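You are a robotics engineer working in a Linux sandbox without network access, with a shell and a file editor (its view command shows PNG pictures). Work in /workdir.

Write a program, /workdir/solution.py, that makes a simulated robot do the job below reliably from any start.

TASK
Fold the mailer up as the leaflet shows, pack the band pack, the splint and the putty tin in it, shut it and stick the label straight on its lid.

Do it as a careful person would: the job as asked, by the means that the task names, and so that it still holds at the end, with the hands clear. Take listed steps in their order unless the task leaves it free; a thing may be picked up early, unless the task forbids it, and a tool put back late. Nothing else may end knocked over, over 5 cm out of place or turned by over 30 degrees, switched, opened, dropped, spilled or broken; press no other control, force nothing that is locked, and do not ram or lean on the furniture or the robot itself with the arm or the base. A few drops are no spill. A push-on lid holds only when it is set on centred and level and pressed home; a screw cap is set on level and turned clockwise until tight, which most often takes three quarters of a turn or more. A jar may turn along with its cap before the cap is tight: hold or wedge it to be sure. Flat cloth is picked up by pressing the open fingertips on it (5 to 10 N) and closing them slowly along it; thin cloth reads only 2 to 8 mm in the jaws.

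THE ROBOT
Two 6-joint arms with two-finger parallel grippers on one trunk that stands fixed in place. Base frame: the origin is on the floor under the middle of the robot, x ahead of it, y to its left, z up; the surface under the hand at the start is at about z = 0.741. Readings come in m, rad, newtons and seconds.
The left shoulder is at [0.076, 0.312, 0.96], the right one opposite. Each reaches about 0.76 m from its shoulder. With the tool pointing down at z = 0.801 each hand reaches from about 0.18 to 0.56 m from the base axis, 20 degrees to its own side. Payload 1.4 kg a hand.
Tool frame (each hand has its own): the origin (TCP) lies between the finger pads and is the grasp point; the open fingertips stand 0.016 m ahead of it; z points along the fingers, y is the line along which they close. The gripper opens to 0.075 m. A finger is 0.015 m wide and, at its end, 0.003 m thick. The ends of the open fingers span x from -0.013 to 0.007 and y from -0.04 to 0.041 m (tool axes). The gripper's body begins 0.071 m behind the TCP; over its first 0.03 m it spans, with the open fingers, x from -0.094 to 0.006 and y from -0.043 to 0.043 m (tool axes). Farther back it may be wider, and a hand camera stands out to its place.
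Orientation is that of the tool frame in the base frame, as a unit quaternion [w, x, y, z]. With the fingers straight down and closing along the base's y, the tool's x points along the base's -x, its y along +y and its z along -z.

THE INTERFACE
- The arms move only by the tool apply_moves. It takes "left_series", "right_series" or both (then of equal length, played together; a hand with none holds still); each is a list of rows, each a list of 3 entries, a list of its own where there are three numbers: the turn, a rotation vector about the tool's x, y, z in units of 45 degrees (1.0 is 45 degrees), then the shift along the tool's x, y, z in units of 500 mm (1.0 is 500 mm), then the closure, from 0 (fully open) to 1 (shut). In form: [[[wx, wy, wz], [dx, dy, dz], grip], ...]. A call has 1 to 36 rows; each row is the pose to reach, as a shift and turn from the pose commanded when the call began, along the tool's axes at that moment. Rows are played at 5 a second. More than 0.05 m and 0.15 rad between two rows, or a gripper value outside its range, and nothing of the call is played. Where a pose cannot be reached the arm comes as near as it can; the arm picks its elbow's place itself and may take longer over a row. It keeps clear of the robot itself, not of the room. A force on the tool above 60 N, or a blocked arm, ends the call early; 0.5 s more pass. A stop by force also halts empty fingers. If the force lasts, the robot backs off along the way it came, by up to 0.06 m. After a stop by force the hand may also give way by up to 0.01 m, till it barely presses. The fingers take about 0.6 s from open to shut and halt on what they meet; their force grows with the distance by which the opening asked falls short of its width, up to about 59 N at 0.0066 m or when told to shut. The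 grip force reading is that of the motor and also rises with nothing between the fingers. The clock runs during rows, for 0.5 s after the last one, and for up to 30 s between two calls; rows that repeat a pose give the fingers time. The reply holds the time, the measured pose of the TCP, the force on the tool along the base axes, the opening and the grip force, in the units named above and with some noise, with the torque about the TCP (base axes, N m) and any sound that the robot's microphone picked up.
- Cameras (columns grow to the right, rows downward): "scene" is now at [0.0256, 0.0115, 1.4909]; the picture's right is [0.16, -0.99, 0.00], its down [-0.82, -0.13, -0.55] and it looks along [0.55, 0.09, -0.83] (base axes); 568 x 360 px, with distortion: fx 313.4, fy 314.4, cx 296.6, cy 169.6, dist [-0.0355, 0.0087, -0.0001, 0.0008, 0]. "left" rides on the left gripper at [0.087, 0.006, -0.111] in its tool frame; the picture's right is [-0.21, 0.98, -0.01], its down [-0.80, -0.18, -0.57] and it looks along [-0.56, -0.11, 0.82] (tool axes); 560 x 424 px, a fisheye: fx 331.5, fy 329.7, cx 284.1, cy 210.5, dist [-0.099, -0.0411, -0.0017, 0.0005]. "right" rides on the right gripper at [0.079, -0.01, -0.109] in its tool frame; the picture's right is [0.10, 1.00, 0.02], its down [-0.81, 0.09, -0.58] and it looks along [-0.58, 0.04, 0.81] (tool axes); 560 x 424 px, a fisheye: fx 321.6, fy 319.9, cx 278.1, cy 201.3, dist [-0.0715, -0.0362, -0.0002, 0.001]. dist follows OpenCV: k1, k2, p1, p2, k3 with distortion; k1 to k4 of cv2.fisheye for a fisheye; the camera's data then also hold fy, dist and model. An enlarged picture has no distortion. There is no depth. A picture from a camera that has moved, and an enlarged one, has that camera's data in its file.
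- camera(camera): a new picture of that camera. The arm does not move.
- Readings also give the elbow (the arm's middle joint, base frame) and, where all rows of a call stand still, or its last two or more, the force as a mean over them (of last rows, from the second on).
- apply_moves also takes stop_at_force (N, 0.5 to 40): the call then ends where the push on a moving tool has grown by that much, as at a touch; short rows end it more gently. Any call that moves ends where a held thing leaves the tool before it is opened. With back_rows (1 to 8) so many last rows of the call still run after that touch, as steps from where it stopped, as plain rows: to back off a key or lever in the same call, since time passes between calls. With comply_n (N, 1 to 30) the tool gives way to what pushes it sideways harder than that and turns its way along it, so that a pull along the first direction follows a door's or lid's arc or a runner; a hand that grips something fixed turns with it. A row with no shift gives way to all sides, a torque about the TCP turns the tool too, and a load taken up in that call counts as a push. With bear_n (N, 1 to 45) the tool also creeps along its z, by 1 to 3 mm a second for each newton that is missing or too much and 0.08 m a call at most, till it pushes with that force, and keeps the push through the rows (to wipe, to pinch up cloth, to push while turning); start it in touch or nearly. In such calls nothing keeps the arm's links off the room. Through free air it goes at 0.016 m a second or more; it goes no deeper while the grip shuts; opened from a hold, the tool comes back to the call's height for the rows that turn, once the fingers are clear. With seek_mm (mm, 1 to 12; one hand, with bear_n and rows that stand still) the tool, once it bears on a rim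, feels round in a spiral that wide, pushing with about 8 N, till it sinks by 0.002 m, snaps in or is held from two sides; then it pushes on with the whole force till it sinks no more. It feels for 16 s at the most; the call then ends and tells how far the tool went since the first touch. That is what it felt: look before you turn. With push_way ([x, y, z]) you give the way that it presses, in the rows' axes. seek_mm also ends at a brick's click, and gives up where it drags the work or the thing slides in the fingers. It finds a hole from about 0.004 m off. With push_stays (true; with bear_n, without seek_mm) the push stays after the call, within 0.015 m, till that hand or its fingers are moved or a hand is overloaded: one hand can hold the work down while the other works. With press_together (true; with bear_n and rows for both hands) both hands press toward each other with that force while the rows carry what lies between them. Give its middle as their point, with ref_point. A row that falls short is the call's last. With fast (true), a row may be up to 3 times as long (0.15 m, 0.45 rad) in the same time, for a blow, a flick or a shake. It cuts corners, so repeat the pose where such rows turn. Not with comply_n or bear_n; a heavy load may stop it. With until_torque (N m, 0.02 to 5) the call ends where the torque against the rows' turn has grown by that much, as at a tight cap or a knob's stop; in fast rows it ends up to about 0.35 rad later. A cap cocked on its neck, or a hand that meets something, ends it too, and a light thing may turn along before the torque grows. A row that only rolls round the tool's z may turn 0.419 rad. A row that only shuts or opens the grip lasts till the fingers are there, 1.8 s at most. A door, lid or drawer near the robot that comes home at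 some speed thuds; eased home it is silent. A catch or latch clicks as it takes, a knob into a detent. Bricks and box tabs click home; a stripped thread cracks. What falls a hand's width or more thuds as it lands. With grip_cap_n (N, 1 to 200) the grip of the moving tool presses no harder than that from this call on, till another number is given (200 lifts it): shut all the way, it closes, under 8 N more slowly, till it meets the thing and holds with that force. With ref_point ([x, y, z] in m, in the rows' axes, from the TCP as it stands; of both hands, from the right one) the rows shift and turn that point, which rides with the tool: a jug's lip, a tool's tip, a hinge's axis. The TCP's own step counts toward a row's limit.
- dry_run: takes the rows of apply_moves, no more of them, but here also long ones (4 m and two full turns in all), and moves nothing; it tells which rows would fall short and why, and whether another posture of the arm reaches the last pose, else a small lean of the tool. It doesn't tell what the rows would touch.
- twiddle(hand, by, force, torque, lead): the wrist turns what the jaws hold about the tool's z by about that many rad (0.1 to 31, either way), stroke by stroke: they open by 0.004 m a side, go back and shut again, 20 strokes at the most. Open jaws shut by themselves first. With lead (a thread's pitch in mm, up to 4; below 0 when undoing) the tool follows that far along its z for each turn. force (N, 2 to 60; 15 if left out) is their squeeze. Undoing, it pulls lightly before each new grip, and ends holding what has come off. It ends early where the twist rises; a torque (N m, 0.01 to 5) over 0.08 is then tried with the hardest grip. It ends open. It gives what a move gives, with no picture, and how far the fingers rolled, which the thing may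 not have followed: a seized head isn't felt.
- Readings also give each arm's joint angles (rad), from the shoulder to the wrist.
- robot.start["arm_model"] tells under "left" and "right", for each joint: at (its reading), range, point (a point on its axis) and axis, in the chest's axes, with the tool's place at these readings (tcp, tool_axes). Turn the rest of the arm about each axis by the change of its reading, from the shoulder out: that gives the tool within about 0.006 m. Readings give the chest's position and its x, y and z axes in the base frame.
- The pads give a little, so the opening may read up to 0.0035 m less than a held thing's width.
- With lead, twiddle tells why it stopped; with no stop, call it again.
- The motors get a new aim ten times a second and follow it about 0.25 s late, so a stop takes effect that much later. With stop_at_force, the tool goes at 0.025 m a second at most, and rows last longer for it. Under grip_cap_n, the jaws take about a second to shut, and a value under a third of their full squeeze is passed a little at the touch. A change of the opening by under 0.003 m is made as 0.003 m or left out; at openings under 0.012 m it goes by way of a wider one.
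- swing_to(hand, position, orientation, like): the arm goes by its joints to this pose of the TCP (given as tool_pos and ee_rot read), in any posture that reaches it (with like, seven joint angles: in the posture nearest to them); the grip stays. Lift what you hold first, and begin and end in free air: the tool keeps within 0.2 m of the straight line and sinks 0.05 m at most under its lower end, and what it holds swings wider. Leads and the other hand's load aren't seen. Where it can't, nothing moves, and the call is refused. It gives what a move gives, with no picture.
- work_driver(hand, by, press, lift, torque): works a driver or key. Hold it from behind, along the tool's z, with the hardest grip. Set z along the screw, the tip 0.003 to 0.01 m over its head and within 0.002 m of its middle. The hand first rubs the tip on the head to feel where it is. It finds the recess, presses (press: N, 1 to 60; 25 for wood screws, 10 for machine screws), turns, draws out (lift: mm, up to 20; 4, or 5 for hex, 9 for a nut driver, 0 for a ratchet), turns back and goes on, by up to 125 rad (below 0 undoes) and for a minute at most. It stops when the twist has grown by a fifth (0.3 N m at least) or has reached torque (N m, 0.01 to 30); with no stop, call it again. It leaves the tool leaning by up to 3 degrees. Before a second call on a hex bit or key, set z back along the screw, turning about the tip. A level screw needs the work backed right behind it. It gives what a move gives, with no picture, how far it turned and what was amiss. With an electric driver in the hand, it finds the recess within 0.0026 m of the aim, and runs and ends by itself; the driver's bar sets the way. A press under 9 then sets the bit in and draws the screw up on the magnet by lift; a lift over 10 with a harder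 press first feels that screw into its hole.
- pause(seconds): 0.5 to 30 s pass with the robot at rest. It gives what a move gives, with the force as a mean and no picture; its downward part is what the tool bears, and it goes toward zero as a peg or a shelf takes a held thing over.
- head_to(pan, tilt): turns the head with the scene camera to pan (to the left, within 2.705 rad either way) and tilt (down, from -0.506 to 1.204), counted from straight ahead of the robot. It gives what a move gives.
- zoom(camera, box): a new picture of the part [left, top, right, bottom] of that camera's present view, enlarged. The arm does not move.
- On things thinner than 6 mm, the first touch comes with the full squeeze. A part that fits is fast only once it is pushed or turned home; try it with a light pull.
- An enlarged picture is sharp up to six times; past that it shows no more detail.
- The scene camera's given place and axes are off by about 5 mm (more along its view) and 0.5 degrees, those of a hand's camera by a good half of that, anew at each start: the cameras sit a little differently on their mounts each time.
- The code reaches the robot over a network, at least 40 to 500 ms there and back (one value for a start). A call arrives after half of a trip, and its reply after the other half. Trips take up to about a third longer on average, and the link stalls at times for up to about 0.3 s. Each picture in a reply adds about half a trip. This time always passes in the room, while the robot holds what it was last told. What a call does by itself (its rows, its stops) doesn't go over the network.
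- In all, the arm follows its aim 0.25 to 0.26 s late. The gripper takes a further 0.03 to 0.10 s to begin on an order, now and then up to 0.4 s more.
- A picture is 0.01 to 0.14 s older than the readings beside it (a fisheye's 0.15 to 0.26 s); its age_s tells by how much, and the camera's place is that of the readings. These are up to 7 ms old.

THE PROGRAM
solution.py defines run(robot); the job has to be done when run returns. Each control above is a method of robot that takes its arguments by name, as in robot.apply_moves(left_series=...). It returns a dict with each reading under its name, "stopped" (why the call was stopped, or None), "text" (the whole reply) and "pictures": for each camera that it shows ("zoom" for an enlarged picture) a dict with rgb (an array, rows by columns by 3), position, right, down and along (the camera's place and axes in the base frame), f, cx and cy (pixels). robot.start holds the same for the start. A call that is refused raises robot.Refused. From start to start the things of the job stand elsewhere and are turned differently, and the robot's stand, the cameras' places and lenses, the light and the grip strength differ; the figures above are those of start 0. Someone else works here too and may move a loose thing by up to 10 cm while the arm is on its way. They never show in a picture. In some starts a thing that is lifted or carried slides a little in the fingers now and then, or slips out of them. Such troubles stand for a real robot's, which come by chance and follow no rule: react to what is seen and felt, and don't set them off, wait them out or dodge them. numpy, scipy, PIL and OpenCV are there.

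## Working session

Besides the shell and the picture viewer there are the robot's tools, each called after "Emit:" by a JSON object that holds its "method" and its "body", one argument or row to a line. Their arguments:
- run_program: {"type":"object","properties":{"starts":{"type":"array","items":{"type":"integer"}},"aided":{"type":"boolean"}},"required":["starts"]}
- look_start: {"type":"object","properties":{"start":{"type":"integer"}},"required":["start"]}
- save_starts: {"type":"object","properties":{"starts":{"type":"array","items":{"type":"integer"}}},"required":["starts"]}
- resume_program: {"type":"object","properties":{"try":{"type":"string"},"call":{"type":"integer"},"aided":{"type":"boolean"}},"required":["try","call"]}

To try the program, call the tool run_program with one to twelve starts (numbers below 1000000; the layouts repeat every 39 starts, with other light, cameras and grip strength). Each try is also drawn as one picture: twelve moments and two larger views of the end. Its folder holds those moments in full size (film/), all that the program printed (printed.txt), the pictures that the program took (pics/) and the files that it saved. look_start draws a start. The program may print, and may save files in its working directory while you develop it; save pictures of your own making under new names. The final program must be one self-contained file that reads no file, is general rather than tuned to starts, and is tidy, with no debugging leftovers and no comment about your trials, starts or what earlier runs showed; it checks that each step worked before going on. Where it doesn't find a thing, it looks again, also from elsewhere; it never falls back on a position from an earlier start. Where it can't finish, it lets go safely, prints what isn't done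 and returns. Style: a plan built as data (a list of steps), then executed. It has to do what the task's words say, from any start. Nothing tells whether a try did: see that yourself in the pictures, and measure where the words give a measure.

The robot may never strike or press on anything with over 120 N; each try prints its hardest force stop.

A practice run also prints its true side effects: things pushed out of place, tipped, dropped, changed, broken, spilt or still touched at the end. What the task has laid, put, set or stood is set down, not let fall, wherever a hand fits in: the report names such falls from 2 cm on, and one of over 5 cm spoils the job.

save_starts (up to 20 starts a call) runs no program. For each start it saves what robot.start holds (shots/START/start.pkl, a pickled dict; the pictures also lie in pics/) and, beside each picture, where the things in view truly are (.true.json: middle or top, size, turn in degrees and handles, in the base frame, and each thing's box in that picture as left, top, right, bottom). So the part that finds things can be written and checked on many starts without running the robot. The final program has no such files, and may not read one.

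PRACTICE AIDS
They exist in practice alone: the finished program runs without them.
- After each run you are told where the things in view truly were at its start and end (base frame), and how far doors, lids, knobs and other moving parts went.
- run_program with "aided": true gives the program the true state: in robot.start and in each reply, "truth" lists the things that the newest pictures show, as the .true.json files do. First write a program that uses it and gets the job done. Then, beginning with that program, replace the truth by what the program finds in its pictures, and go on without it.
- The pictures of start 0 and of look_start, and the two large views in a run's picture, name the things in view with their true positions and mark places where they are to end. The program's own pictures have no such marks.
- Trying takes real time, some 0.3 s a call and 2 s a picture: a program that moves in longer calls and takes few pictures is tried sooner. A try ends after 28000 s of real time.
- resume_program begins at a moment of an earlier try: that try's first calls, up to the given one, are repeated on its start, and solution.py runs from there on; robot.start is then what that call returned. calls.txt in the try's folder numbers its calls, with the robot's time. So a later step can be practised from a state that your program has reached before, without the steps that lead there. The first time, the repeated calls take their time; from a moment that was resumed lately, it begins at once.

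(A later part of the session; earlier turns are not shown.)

```bash
cd /workdir && cat src/core.py src/blank.py src/motion.py
```

```text
import contextlib
import math
import re
from dataclasses import dataclass, field, replace

import cv2
import numpy as np
from scipy.optimize import least_squares
from scipy.sparse.csgraph import dijkstra
from scipy.spatial.transform import Rotation

MM = 0.001
DEG = math.pi / 180
EX, EY, EZ = np.eye(3)
HANDS = ("left", "right")
OTHER = {"left": "right", "right": "left"}
SIDE = {"left": -1, "right": 1}


class Trouble(Exception):
    """Something that did not work."""


# ---------------------------------------------------------------- geometry
# Poses are 4 x 4 matrices. Most functions also take stacks of them.

def unit(v):
    v = np.asarray(v, float)
    return v / (np.linalg.norm(v, axis=-1, keepdims=True) + 1e-12)


def rot(vector):
    return Rotation.from_rotvec(np.array(vector, float)).as_matrix()


def rotvec(matrix):
    return Rotation.from_matrix(np.array(matrix)).as_rotvec()


def pose(turn=None, place=(0, 0, 0)):
    turn, place = np.eye(3) if turn is None else turn, np.asarray(place, float)
    T = np.zeros(np.broadcast_shapes(turn.shape[:-2], place.shape[:-1]) + (4, 4))
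    T[..., :3, :3], T[..., :3, 3], T[..., 3, 3] = turn, place, 1
    return T


def level(x, y, z, yaw):
    return pose(rot(EZ * yaw), (x, y, z))


def yaw_of(T):
    return math.atan2(T[1, 0], T[0, 0])


def inverse(T):
    back = np.swapaxes(T[..., :3, :3], -1, -2)
    return pose(back, -(back @ T[..., :3, 3:])[..., 0])


def apply(T, points):
    """Points taken through a pose; a stack of poses gives a stack of point sets."""
    points = np.asarray(points, float)
    shift = T[..., None, :3, 3] if T.ndim > 2 and points.ndim > 1 else T[..., :3, 3]
    return points @ np.swapaxes(T[..., :3, :3], -1, -2) + shift


def axes(z, x):
    """The turn whose z axis is z and whose x axis is as near x as it can be."""
    z = unit(z)
    x = unit(np.asarray(x, float) - z * np.dot(x, z))
    return np.column_stack([x, np.cross(z, x), z])


def about(point, vector):
    """A turn by a rotation vector about a line through a point."""
    R = rot(vector)
    return pose(R, point - R @ np.asarray(point, float))


def blend(A, B, share):
    share = np.asarray(share, float)[..., None]
    turn = rotvec(A[:3, :3].T @ B[:3, :3])
    return pose(A[:3, :3] @ rot(turn * share), A[:3, 3] + (B[:3, 3] - A[:3, 3]) * share)


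def gap(A, B):
    """Distance and angle between poses."""
    cosine = (np.sum(A[..., :3, :3] * B[..., :3, :3], axis=(-1, -2)) - 1) / 2
    return np.linalg.norm(A[..., :3, 3] - B[..., :3, 3], axis=-1), np.arccos(np.clip(cosine, -1, 1))


def wrap(angle, period=2 * math.pi):
    return (angle + period / 2) % period - period / 2


def along_outline(corners, step):
    """Points on a closed outline, and the outline's direction at each."""
    points, ways = [], []
    for a, b in zip(corners, np.roll(corners, -1, 0)):
        count = max(1, round(np.linalg.norm(b - a) / step))
        points.append(a + np.outer((np.arange(count) + 0.5) / count, b - a))
        ways.append(np.tile(unit(b - a), (count, 1)))
    return np.vstack(points), np.vstack(ways)


# ---------------------------------------------------------------- arms
# Joint vectors: base yaw, shoulder, elbow, wrist pitch, wrist yaw, roll, with the same signs for both arms.

ARM_BASE = {"left": np.array([0.06, 0.3, 0.96]), "right": np.array([0.06, -0.3, 0.96])}
LINKS = np.array([[0.02, 0, 0], [0, 0, 0.264], [0.245, 0, 0.06], [0.074, 0, 0], [0, 0, 0], [0.1663, 0, -0.044]])
JOINT_AXES = np.array([EZ, EY, EY, EY, -EZ, EX])
JOINT_SKEWS = np.array([np.cross(np.eye(3), axis) for axis in JOINT_AXES])
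FLANGE = np.array([[0.0, 0, 1], [0, 1, 0], [-1, 0, 0]])
JOINT_LOW = np.array([-2.5, -1.535, -1.535, -1.535, -1.535, -2.059])
JOINT_HIGH = np.array([2.5, 2.059, 1.483, 1.535, 1.535, 2.059])
JOINT_STIFFNESS = np.array([80.0, 80, 80, 10, 10, 10])
JOINT_LAG = np.array([0.003, 0.007, 0.005, 0.005, 0.006, 0.004])
TIP = np.array([-1, 0, 16]) * MM


def reading_from_joints(hand, q):
    s = SIDE[hand]
    return [float(v) for v in (s * q[0], q[1], 0, q[2] + math.pi / 2, q[3], s * q[4] + math.pi / 2, s * q[5])]


def forward(hand, q):
    """The tool's pose, and a point on each joint's axis with that axis."""
    q = np.asarray(q, float)
    R, p = np.broadcast_to(np.eye(3), q.shape[:-1] + (3, 3)), np.broadcast_to(ARM_BASE[hand], q.shape[:-1] + (3,))
    points, lines = [], []
    for j, skew in enumerate(JOINT_SKEWS):
        points.append(p)
        lines.append(R @ JOINT_AXES[j])
        angle = q[..., j, None, None]
        R = R @ (np.eye(3) + np.sin(angle) * skew + (1 - np.cos(angle)) * (skew @ skew))
        p = p + R @ LINKS[j]
    return pose(R @ FLANGE, p), np.stack(points, -2), np.stack(lines, -2)


def joint_room(q):
    return np.minimum(q - JOINT_LOW, JOINT_HIGH - q).min(-1)


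def solve_arm(hand, T):
    """Joints for a tool pose, elbow up, and their least distance from a limit (below 0: out of reach)."""
    F = T[..., :3, :3] @ FLANGE.T
    x, y, z = np.moveaxis(T[..., :3, 3] - F @ LINKS[5] - ARM_BASE[hand], -1, 0)
    yaw = np.arctan2(y, x)
    c, s = np.cos(yaw)[..., None], np.sin(yaw)[..., None]
    ahead, across = c * F[..., 0, :] + s * F[..., 1, :], c * F[..., 1, :] - s * F[..., 0, :]
    side = -np.arcsin(np.clip(across[..., 0], -1, 1))
    pitch = np.arctan2(-F[..., 2, 0], ahead[..., 0])
    roll = np.arctan2(-across[..., 2], across[..., 1])
    r = np.hypot(x, y) - LINKS[0, 0] - LINKS[3, 0] * np.cos(pitch)
    h = z + LINKS[3, 0] * np.sin(pitch)
    upper, fore, span = LINKS[1, 2], math.hypot(LINKS[2, 0], LINKS[2, 2]), np.hypot(r, h)
    bend = np.arccos(np.clip((span ** 2 - upper ** 2 - fore ** 2) / (2 * upper * fore), -1, 1))
    shoulder = np.arctan2(r, h) - np.arctan2(fore * np.sin(bend), upper + fore * np.cos(bend))
    elbow = bend - math.atan2(LINKS[2, 0], LINKS[2, 2])
    q = np.stack([yaw, shoulder, elbow, wrap(pitch - shoulder - elbow), side, roll], -1)
    return q, np.minimum(joint_room(q), 8 * (upper + fore - 0.005 - span))


def pushing(hand, T, force):
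    """The pose to ask of the soft joints so that the fingertips, stopped at T, push with this force."""
    q = solve_arm(hand, T)[0]
    _, points, lines = forward(hand, q)
    levers = np.cross(lines, apply(T, TIP)[..., None, :] - points)
    return forward(hand, q + (levers @ np.asarray(force, float)[..., None])[..., 0] / JOINT_STIFFNESS)[0]


def gravity_torques(hand, q):
    T, points, lines = forward(hand, q)
    middles = np.concatenate([(points[..., 1:4, :] + points[..., 2:5, :]) / 2, points[..., 4:5, :],
                              apply(T, [-0.044, 0, -0.095])[..., None, :]], -2)
    weights = -9.81 * np.triu(np.tile([1.24, 0.85, 0.46, 0.35, 0.6], (6, 1)), -1)
    moments = weights @ middles - weights.sum(1)[:, None] * points
    return lines[..., 0] * moments[..., 1] - lines[..., 1] * moments[..., 0]


# ---------------------------------------------------------------- cameras

class View:
    """A picture with its camera's lens and place."""

    def __init__(self, data):
        self.rgb = np.asarray(data["rgb"])
        u, _, vt = np.linalg.svd(np.column_stack([data["right"], data["down"], data["along"]]))
        self.given = pose(u @ vt, data["position"])
        self.pose = self.given
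        self.focal = np.array([data["f"], data.get("fy", data["f"])], float)
        self.centre = np.array([data["cx"], data["cy"]], float)
        self.model = data.get("model")
        self.dist = np.asarray(data.get("dist", np.zeros(5)), float)
        self.size = np.array(self.rgb.shape[1::-1])

    def project(self, points, place=None):
        T = self.pose if place is None else place
        c = (np.asarray(points, float) - T[:3, 3]) @ T[:3, :3]
        k = self.dist
        if self.model == "fisheye":
            r = np.hypot(c[..., 0], c[..., 1]) + 1e-12
            t = np.minimum(np.arctan2(r, c[..., 2]), 1.25)
            t2 = t * t
            xy = c[..., :2] * (t * (1 + t2 * (k[0] + t2 * (k[1] + t2 * (k[2] + t2 * k[3])))) / r)[..., None]
        else:
            xy = c[..., :2] / np.maximum(c[..., 2:], 1e-3)
            if self.model:
                x, y = xy[..., 0], xy[..., 1]
                r2 = np.minimum(x * x + y * y, 3.0)
                g = 1 + r2 * (k[0] + r2 * (k[1] + r2 * k[4]))
                xy = np.stack([x * g + 2 * k[2] * x * y + k[3] * (r2 + 2 * x * x),
                               y * g + 2 * k[3] * x * y + k[2] * (r2 + 2 * y * y)], -1)
        return xy * self.focal + self.centre

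    def rays(self, pixels):
        xy = (np.asarray(pixels, float) - self.centre) / self.focal
        k = self.dist
        if self.model == "fisheye":
            d = np.linalg.norm(xy, axis=-1, keepdims=True) + 1e-12
            t = np.linspace(0, 1.2, 240)
            t = np.interp(d, t * (1 + k[0] * t ** 2 + k[1] * t ** 4 + k[2] * t ** 6 + k[3] * t ** 8), t)
            c = np.concatenate([xy / d * np.sin(t), np.cos(t)], -1)
        else:
            if self.model:
                xy = cv2.undistortPoints(xy.reshape(-1, 1, 2), np.eye(3), k).reshape(xy.shape)
            c = np.concatenate([xy, np.ones_like(xy[..., :1])], -1)
            c /= np.linalg.norm(c, axis=-1, keepdims=True)
        return c @ self.pose[:3, :3].T

    def on_plane(self, pixels, height):
        d, o = self.rays(pixels), self.pose[:3, 3]
        return o + d * ((height - o[2]) / np.minimum(d[..., 2:], -1e-3))

    def inside(self, pixels, border=2):
        return np.all((pixels >= border) & (pixels <= self.size - 1 - border), axis=-1)


def sample(image, pixels):
    """Values of an image at a grid of fractional pixels."""
    pixels = np.asarray(pixels, np.float32)
    return cv2.remap(image, pixels[..., 0], pixels[..., 1], cv2.INTER_LINEAR, borderMode=cv2.BORDER_REPLICATE)


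def read_pose(reply, hand):
    w, x, y, z = reply[hand + "_ee_rot"]
    return pose(Rotation.from_quat([x, y, z, w]).as_matrix(), reply[hand + "_tool_pos"])


def quaternion(T):
    x, y, z, w = Rotation.from_matrix(T[:3, :3]).as_quat()
    return [float(w), float(x), float(y), float(z)]


# ---------------------------------------------------------------- the mailer
# Its frame: origin under the middle of its floor, x to its right, y toward its lid, z up.

CARD = 3 * MM


def _both_sides(half):
    return half + [(-x, y) for x, y in reversed(half) if x]


def _panels():
    """name: (parent, point on the crease, axis that folds it up, outline), for the flat blank in mm."""
    ear = [(100, 65), (153.5, 65), (157, 68.5), (157, 106), (132.5, 119.5), (100, 122)]
    panels = {
        "floor": (None, (0, 0), (1, 0), _both_sides([(103.2, -61.5), (103.2, 61.5)])),
        "front": ("floor", (0, -61.5), (-1, 0),
                  _both_sides([(0, -114), (7.5, -117), (10.5, -124.5), (100, -124.5), (100, -61.5)])),
        "back": ("floor", (0, 61.5), (1, 0), _both_sides([(100, 61.5), (100, 124.5)])),
        "lid": ("back", (0, 124.5), (1, 0), _both_sides([(92.2, 124.5), (92.2, 244)])),
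        "tuck": ("lid", (0, 244), (1, 0),
                 _both_sides([(87.3, 244), (87.3, 278), (84.5, 289), (76.5, 297), (65.5, 300)])),
    }
    side = {
        "front ear": ("front", 100, [(x, -y) for x, y in reversed(ear)]),
        "back ear": ("back", 100, ear),
        "outer": ("floor", 103.2, [(103.2, -61.5), (166.4, -62.3), (166.4, 62.3), (103.2, 61.5)]),
        "top": ("outer", 166.4, [(166.4, -58), (173.1, -58), (173.1, 58), (166.4, 58)]),
        "inner": ("top", 173.1, [(173.1, -58), (233.7, -55.5), (233.7, 55.5), (173.1, 58)]),
        "wing": ("lid", 92.2, [(92.2, 126.5), (99, 127), (110, 131.5), (128, 148), (145.7, 176.5),
                               (145.7, 217.5), (92.2, 236.5)]),
    }
    for hand, s in (("left", -1), ("right", 1)):
        for name, (parent, crease, outline) in side.items():
            panels[f"{hand} {name}"] = (f"{hand} {parent}" if parent in side else parent, (s * crease, 0),
                                        (0, -s), [(s * x, y) for x, y in outline[::s]])
    return {name: (parent, np.array([*point, 1.5]) * MM, np.array([*axis, 0.0]),
                   np.array([(x, y, 1.5) for x, y in outline]) * MM)
            for name, (parent, point, axis, outline) in panels.items()}


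PANELS = _panels()


def folded(angles):
    """For each panel, the motion that takes it from the flat blank to where these creases (degrees) put it."""
    places = {None: np.eye(4)}
    for name, (parent, point, axis, _) in PANELS.items():
        angle = angles.get(name, 0.0)
        places[name] = places[parent] @ about(point, axis * angle * DEG) if angle else places[parent]
    return places



def _cover(outline):
    """Points spread over a panel."""
    low, high = outline.min(0), outline.max(0)
    grid = [(x, y, low[2]) for x in np.arange(low[0] + 0.012, high[0], 0.016)
            for y in np.arange(low[1] + 0.012, high[1], 0.016)
            if cv2.pointPolygonTest(outline[:, :2].astype(np.float32), (x, y), True) > 0.005]
    return np.vstack([outline, along_outline(outline, 0.01)[0], np.reshape(grid, (-1, 3))])


PANEL_POINTS = {name: _cover(panel[3]) for name, panel in PANELS.items()}


def raised_points(angles, without=()):
    """Points of the panels that stand off the table."""
    places = folded(angles)
    points = np.vstack([apply(places[name], PANEL_POINTS[name]) for name in PANELS if name not in without])
    return points[points[:, 2] > 5 * MM]


# ---------------------------------------------------------------- keeping clear

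FULL_OPENING = 75 * MM


def arm_balls(hand, q):
    """Balls that cover an arm from its upper arm to its wrist: centres and radii."""
    _, points, lines = forward(hand, q)
    shoulder, elbow, knuckle, wrist = (points[..., j, :] for j in (1, 2, 3, 4))
    crook = elbow + 0.055 * unit(np.cross(knuckle - elbow, lines[..., 2, :]))
    centres = [wrist - 0.01 * lines[..., 4, :], wrist - 0.07 * lines[..., 4, :], knuckle]
    centres += [knuckle + (crook - knuckle) * s for s in (0.25, 0.5, 0.75, 1)] + [elbow, (shoulder + 2 * elbow) / 3]
    return np.stack(centres, -2), np.array([44, 46, 54, 40, 40, 45, 50, 58, 52]) * MM


def gripper_balls(T, closure):
    half = (1 - closure) * FULL_OPENING / 2 / MM
    balls = [(-44, 0, -115, 40), (86, 0, -122, 20), (50, 0, -122, 12), (15, 0, -122, 12)]
    for s in (-1, 1):
        balls += [(x, s * max(20, half + 10), -70, 33) for x in (-15, -72)]
        balls += [(-20, s * half, -32, 28), (-3, s * half, 2, 14)]
    balls = np.array(balls) * MM
    return apply(T, balls[:, :3]), balls[:, 3]


def whole_arm(hand, T, closure):
    """Balls for an arm and its gripper at one or more poses, in one list."""
    T = np.reshape(T, (-1, 4, 4))
    (a, ra), (b, rb) = arm_balls(hand, solve_arm(hand, T)[0]), gripper_balls(T, closure)
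    return np.concatenate([a, b], 1).reshape(-1, 3), np.tile(np.concatenate([ra, rb]), len(T))


def from_gripper(x, y, z, closure):
    """Roughly how far points in the tool's frame are from the gripper, all in mm."""
    half = (1 - closure) * FULL_OPENING / 2 / MM
< truncated lines 362-409 >
...ii[:6], self.points)])
        return gaps

    def route(self, start, goal, closure, random):
        """Joint vectors of a free way between two poses."""
        ends = np.array([start, goal])
        end_joints, end_gaps = solve_arm(self.hand, ends)[0], self.clearance(ends, closure)
        weights = np.array([0.4, 0.4, 0.3, 0.2, 0.2, 0.12])

        def free(a, b):
            q = np.linspace(a, b, 3 + int(np.linalg.norm((b - a) * weights) / 0.012))
            off_ends = np.linalg.norm((q[:, None] - end_joints) * weights, axis=2)
            wanted = np.minimum(0.015, (end_gaps - 0.002 + 0.08 * off_ends).min(1))
            return np.all(self.clearance(forward(self.hand, q)[0], closure) >= wanted)

        if free(*end_joints):
            return end_joints
        for count, spread in ((60, 0.05), (200, 0.09), (300, 0.04), (400, 0.12)):
            shares = np.clip(random.uniform(-0.5, 1.5, (count, 1)), 0, 1)
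            T = forward(self.hand, end_joints[0] + shares * (end_joints[1] - end_joints[0]))[0]
            T[:, :3, 3] += (random.normal(0, 0.5, (count, 3)) + random.uniform(0, 2.5, (count, 1)) * EZ
                            - random.uniform(0, 1.5, (count, 1)) * T[:, :3, 2]) * spread
            T[:, :3, :3] = T[:, :3, :3] @ rot(random.normal(0, 2 * spread, (count, 3)))
            q, room = solve_arm(self.hand, T)
            nodes = np.vstack([end_joints, q[(room > 0.05) & (self.clearance(T, closure) > 0.016)]])
            lengths = np.linalg.norm((nodes[:, None] - nodes) * weights, axis=2) + 0.01
            lengths[0, 1] = lengths[1, 0] = 0
            tried = set()
            for _ in range(150):
                before = dijkstra(lengths, indices=1, return_predecessors=True)[1]
                if before[0] < 0:
                    break
                way = [0]
                while way[-1] != 1:
                    way.append(before[way[-1]])
                for a, b in zip(way, way[1:]):
                    if (a, b) not in tried and not free(nodes[a], nodes[b]):
                        lengths[a, b] = lengths[b, a] = 0
                        for node in {a, b} - {0, 1}:
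                            lengths[node] *= 1.15
                            lengths[:, node] *= 1.15
                        break
                    tried.add((a, b))
                else:
                    return nodes[way]
        raise Trouble(f"the {self.hand} hand has no free way")


def _turns():
    """Tool orientations spread over all that point down or sideways."""
    turns = []
    for tilt, count in ((0, 1), (12, 8), (24, 12), (35, 16), (45, 24), (54, 24), (66, 24), (78, 24), (90, 24)):
        for lean in np.arange(count) * 2 * math.pi / count:
            tip_over = rot(tilt * DEG * np.array([math.cos(lean), math.sin(lean), 0]))
            turns += [tip_over @ rot(EZ * heading * DEG) @ axes(-EZ, EX) for heading in range(0, 360, 15)]
    return np.array(turns)


TURNS = _turns()


@dataclass
class Stop:
    """A station of a stroke: the tool poses that would do there, in the work's frame, and what each costs."""

    poses: np.ndarray
    costs: np.ndarray
    angles: dict = field(default_factory=dict)  # the mailer's creases by then
    force: tuple = (0, 0, 0)  # to push with
    without: tuple = ()  # what may be brushed
    closure: float = 1.0
    speed: float = 0.07  # of the way to it
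    grasps: np.ndarray = None  # for each pose, the tool's turn on what it holds


def closure_for(opening):
    return 1 - opening * MM / FULL_OPENING


def touch(point, normal=None, like=None, finger=None, turns=TURNS, **more):
    """A stop with the fingertips at a point (mm), lying on a surface with this normal.

    like gives each orientation a cost. Of open fingers, the one that lies toward finger is meant.
    """
    costs = like(turns) if like else np.zeros(len(turns))
    turns, costs = turns[np.isfinite(costs)], costs[np.isfinite(costs)]
    place, thickness = np.asarray(point) * MM - turns @ TIP, 2.5 * MM
    if finger is not None:
        thickness /= 2
        half = (1 - more["closure"]) * FULL_OPENING / 2 + thickness
        place -= turns[:, :, 1] * (half * np.sign(turns[:, :, 1] @ finger))[:, None]
    if normal is not None:
        place += np.outer(np.abs(normal @ turns) @ [8 * MM, thickness, 0], normal)
    return Stop(pose(turns, place), costs, **more)


def either(stops, dislike=1.0):
    """One stop with the poses of several; the earlier ones are liked better."""
    return replace(stops[0], poses=np.vstack([stop.poses for stop in stops]),
                   costs=np.concatenate([stop.costs + dislike * k for k, stop in enumerate(stops)]))


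def near(axis, way, degrees, both_ways=False):
    """A liking for orientations with a tool axis (0, 1, 2) along a way, or either way; none beyond so many degrees."""
    def cost(turns):
        cosine = turns[:, :, axis] @ unit(way)
        off = np.arccos(np.clip(np.abs(cosine) if both_ways else cosine, -1, 1)) / (degrees * DEG)
        return np.where(off < 1, off ** 2, np.inf)
    return cost


def both(*likings):
    return lambda turns: sum(liking(turns) for liking in likings)


def plan_stroke(frame, stops, rooms):
    """A pose for each stop, such that the arm stays in reach, keeps clear and turns little; with their cost."""
    trail, total, last, last_grasps = [], None, None, None
    for stop, room in zip(stops, rooms):
        T = frame @ stop.poses
        q, reach = solve_arm(room.hand, T)
        cost = stop.costs + 0.1 * q[:, 4] ** 4 + 6 * np.minimum(0, SIDE[room.hand] * T[:, 1, 2]) ** 2
        if np.any(stop.force):
            pushed = pushing(room.hand, T, frame[:3, :3] @ stop.force)
            reach = np.minimum(reach, solve_arm(room.hand, pushed)[1])
            cost += (gap(T, pushed)[0] / 0.12) ** 2
        cost += np.where(reach > 0.04, (np.maximum(0, 0.3 - reach) / 0.2) ** 2, np.inf)
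        kept = np.flatnonzero(np.isfinite(cost))
        before = np.zeros(len(kept), int)
        if last is not None and len(kept):
            cosine = (T[kept, :3, :3].reshape(-1, 9) @ last.reshape(-1, 9).T - 1) / 2
            ways = np.where(cosine > math.cos(42 * DEG), 8 * (1 - cosine) + total, np.inf)
            if stop.grasps is not None and last_grasps is not None:
                ways += np.abs(stop.grasps[kept, None] - last_grasps) 
            cost[kept] += ways.min(1)
            before, kept = ways.argmin(1)[np.isfinite(cost[kept])], kept[np.isfinite(cost[kept])]
        gaps = room.clearance(T[kept], stop.closure, touching=True) if len(kept) else np.zeros(0)
        if np.any(stop.force) and len(kept):
            gaps = np.minimum(gaps, room.from_other(pushed[kept], stop.closure))
        cost = cost[kept] + (np.maximum(0, 0.014 - gaps) / 0.006) ** 2
        best = [k for k in np.argsort(cost)[:500] if gaps[k] > 0]
        if not best:
            lack = "no room" if len(kept) else "no reach"
            raise Trouble(f"the {room.hand} hand has {lack} at stop {len(trail)} of its stroke")
        total, chosen = cost[best], kept[best]
        last, last_grasps = T[chosen, :3, :3], None if stop.grasps is None else stop.grasps[chosen]
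        trail.append((T[chosen], before[best]))
    poses, k = [], 0
    for T, before in reversed(trail):
        poses.append(T[k])
        k = before[k]
    return np.array(poses[::-1]), float(total[0])


# ---------------------------------------------------------------- moving

class Arm:
    """One arm: what it was told, what it reads, and how its true pose differs from the read one."""

    # wrist zeros, turn and shift of the base, sag of four joints, play of two, turn and shift of the camera
    USUAL = np.array([0] * 9 + [0.0005, 0.0002, 0.0005, 0.0003, 0.0025, 0.0015] + [0] * 6, float)
    SPREAD = np.array([0.04] * 3 + [0.008] * 3 + [0.007] * 3 + [0.0003, 0.0003, 0.002, 0.001, 0.0015, 0.001]
                      + [0.005] * 3 + [0.003] * 3)

    def __init__(self, hand, start):
        self.hand = hand
        self.errors = self.USUAL.copy()
        self.update(start)
        self.closure = float(np.clip(1 - self.opening / FULL_OPENING, 0, 1))
        self.told = self.sent = self.read
        self.trend = np.zeros(6)
        self.mount = inverse(self.read) @ View(start["pictures"][hand]).given

    def update(self, reply):
        self.read = read_pose(reply, self.hand)
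        self.opening = reply[self.hand + "_opening"]
        self.force = np.array(reply[self.hand + "_contact_force"])

    def send(self, read):
        """The pose to send for a wanted reading: each joint is led by as much as its friction holds it back."""
        before, q = solve_arm(self.hand, np.array([self.told, read]))[0]
        self.trend = np.clip(self.trend + (q - before) / 0.004, -1, 1)
        self.told, self.sent = read, forward(self.hand, q + JOINT_LAG * self.trend)[0]
        return self.sent

    @staticmethod
    def _bend(torques, errors):
        bend = np.zeros_like(torques)
        bend[..., 3:] += errors[:3]
        bend[..., 1:5] += errors[9:13] * torques[..., 1:5]
        bend[..., 3:5] += errors[13:15] * np.tanh(torques[..., 3:5] / 0.1)
        return bend

    def _base(self, errors):
        return pose(None, errors[6:9]) @ about(ARM_BASE[self.hand], errors[3:6])

    def true_at(self, q, torques, errors):
        return self._base(errors) @ forward(self.hand, q + self._bend(torques, errors))[0]

    def to_true(self, read):
        q = solve_arm(self.hand, read)[0]
        return self.true_at(q, gravity_torques(self.hand, q), self.errors)

    def to_read(self, true):
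        q = solve_arm(self.hand, inverse(self._base(self.errors)) @ true)[0]
        q = q - self._bend(gravity_torques(self.hand, q), self.errors)
        return forward(self.hand, np.clip(q, JOINT_LOW + 0.02, JOINT_HIGH - 0.02))[0]

    def camera_mount(self, errors=None):
        errors = self.errors if errors is None else errors
        return self.mount @ pose(rot(errors[15:18]), errors[18:21])

    @property
    def at(self):
        return self.to_true(self.read)

    @property
    def aim(self):
        return self.to_true(self.told)


class Rig:
    """The robot, moved by true poses of its tools."""

    def __init__(self, robot):
        self.robot = robot
        self.arms = {hand: Arm(hand, robot.start) for hand in HANDS}
        self.reply = robot.start
        self.heard = ""

    def note(self, reply):
        self.reply = reply
        self.heard += reply["text"]
        for arm in self.arms.values():
            arm.update(reply)
        return reply

    def wait(self, seconds=0.5):
        self.note(self.robot.pause(seconds=seconds))

    def come_to_rest(self, hand):
        """After a stop, makes the commanded pose known again: it becomes the one that is read."""
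        arm, read = self.arms[hand], self.arms[hand].read
        with contextlib.suppress(self.robot.Refused):
            self.note(self.robot.swing_to(hand=hand, position=read[:3, 3].tolist(), orientation=quaternion(read),
                                          like=reading_from_joints(hand, solve_arm(hand, read)[0])))
        arm.told = arm.sent = read

    def move(self, paths, speed=0.1, **options):
        """Plays paths of equal length together: {hand: [pose or (pose, closure), ...]}."""
        return self.play(self.rows_along({hand: [(self.arms[hand].to_read(goal[0]), goal[1]) if isinstance(goal, tuple)
                                                 else (self.arms[hand].to_read(goal), None) for goal in path]
                                          for hand, path in paths.items()}, speed), **options)

    def rows_along(self, paths, speed):
        rows = {hand: [] for hand in paths}
        last = {hand: (self.arms[hand].told, self.arms[hand].closure) for hand in paths}
        for goals, pace in zip(zip(*paths.values()), np.broadcast_to(speed, len(next(iter(paths.values()))))):
            goals = {hand: (T, last[hand][1] if closure is None else closure) for hand, (T, closure) in zip(paths, goals)}
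            gaps = np.array([gap(last[hand][0], goals[hand][0]) for hand in paths])
            count = max(1, math.ceil(5 * np.max(gaps / [pace, 0.5]) - 0.05))
            shares = np.arange(1, count + 1) / count
            for hand in paths:
                (A, a), (B, b) = last[hand], goals[hand]
                rows[hand] += zip(blend(A, B, shares), a + (b - a) * shares)
            last = goals
        return rows

    def follow(self, hand, joints, closure):
        """Goes through joint vectors as briskly as rows allow."""
        q = np.vstack([np.linspace(a, b, 200) for a, b in zip(joints, joints[1:])])
        T = forward(hand, q)[0]
        shifts, turns = gap(T[:-1], T[1:])
        rows = np.cumsum(np.maximum(shifts / 0.033, turns / 0.105))
        count = max(1, math.ceil(rows[-1]))
        chosen = np.searchsorted(rows, rows[-1] * np.arange(1, count + 1) / count - 1e-9) + 1
        return self.play({hand: [(read, closure) for read in self.arms[hand].to_read(T[chosen])]})

    def play(self, rows, slips=4, **options):
        """Plays rows of read poses and closures; tells whether all were played to the full.

        Card that only brushes both fingers stops the robot like a lost thing: so many such slips are passed over.
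        """
        total = len(next(iter(rows.values())))
        size = math.ceil(total / math.ceil(total / 36))
        for first in range(0, total, size):
            series = {}
            for hand, steps in rows.items():
                arm, steps = self.arms[hand], steps[first:first + size]
                moves = inverse(arm.sent) @ np.array([arm.send(T) for T, _ in steps])
                series[hand + "_series"] = [[(rotvec(T[:3, :3]) / (45 * DEG)).tolist(), (T[:3, 3] / 0.5).tolist(),
                                             float(np.clip(closure, 0, 1))] for T, (_, closure) in zip(moves, steps)]
                arm.closure = steps[-1][1]
            reply = self.note(self.robot.apply_moves(**series, **options))
            if not reply["stopped"] and "out of reach" not in reply["text"]:
                continue
            wanted = {hand: [(arm.told, arm.closure)] for hand, arm in self.arms.items()}
            slipped = re.search(r"row (\d+).*left the tool", reply["text"])
            for hand in HANDS if slipped else rows:
                if reply["stopped"] or f"{hand} hand out of reach" in reply["text"]:
                    self.come_to_rest(hand)
            if not (slipped and slips):
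                return False
            rest = {hand: steps[min(first + int(slipped[1]), total) - 1:] for hand, steps in rows.items()}
            wanted.update({hand: steps[:1] for hand, steps in rest.items()})
            return self.play(self.rows_along(wanted, 0.16), slips - 1) and self.play(rest, slips - 1, **options)
        return True

    def grip(self, hand, closure, **options):
        return self.play({hand: [(self.arms[hand].told, closure)] * 2}, **options)
```

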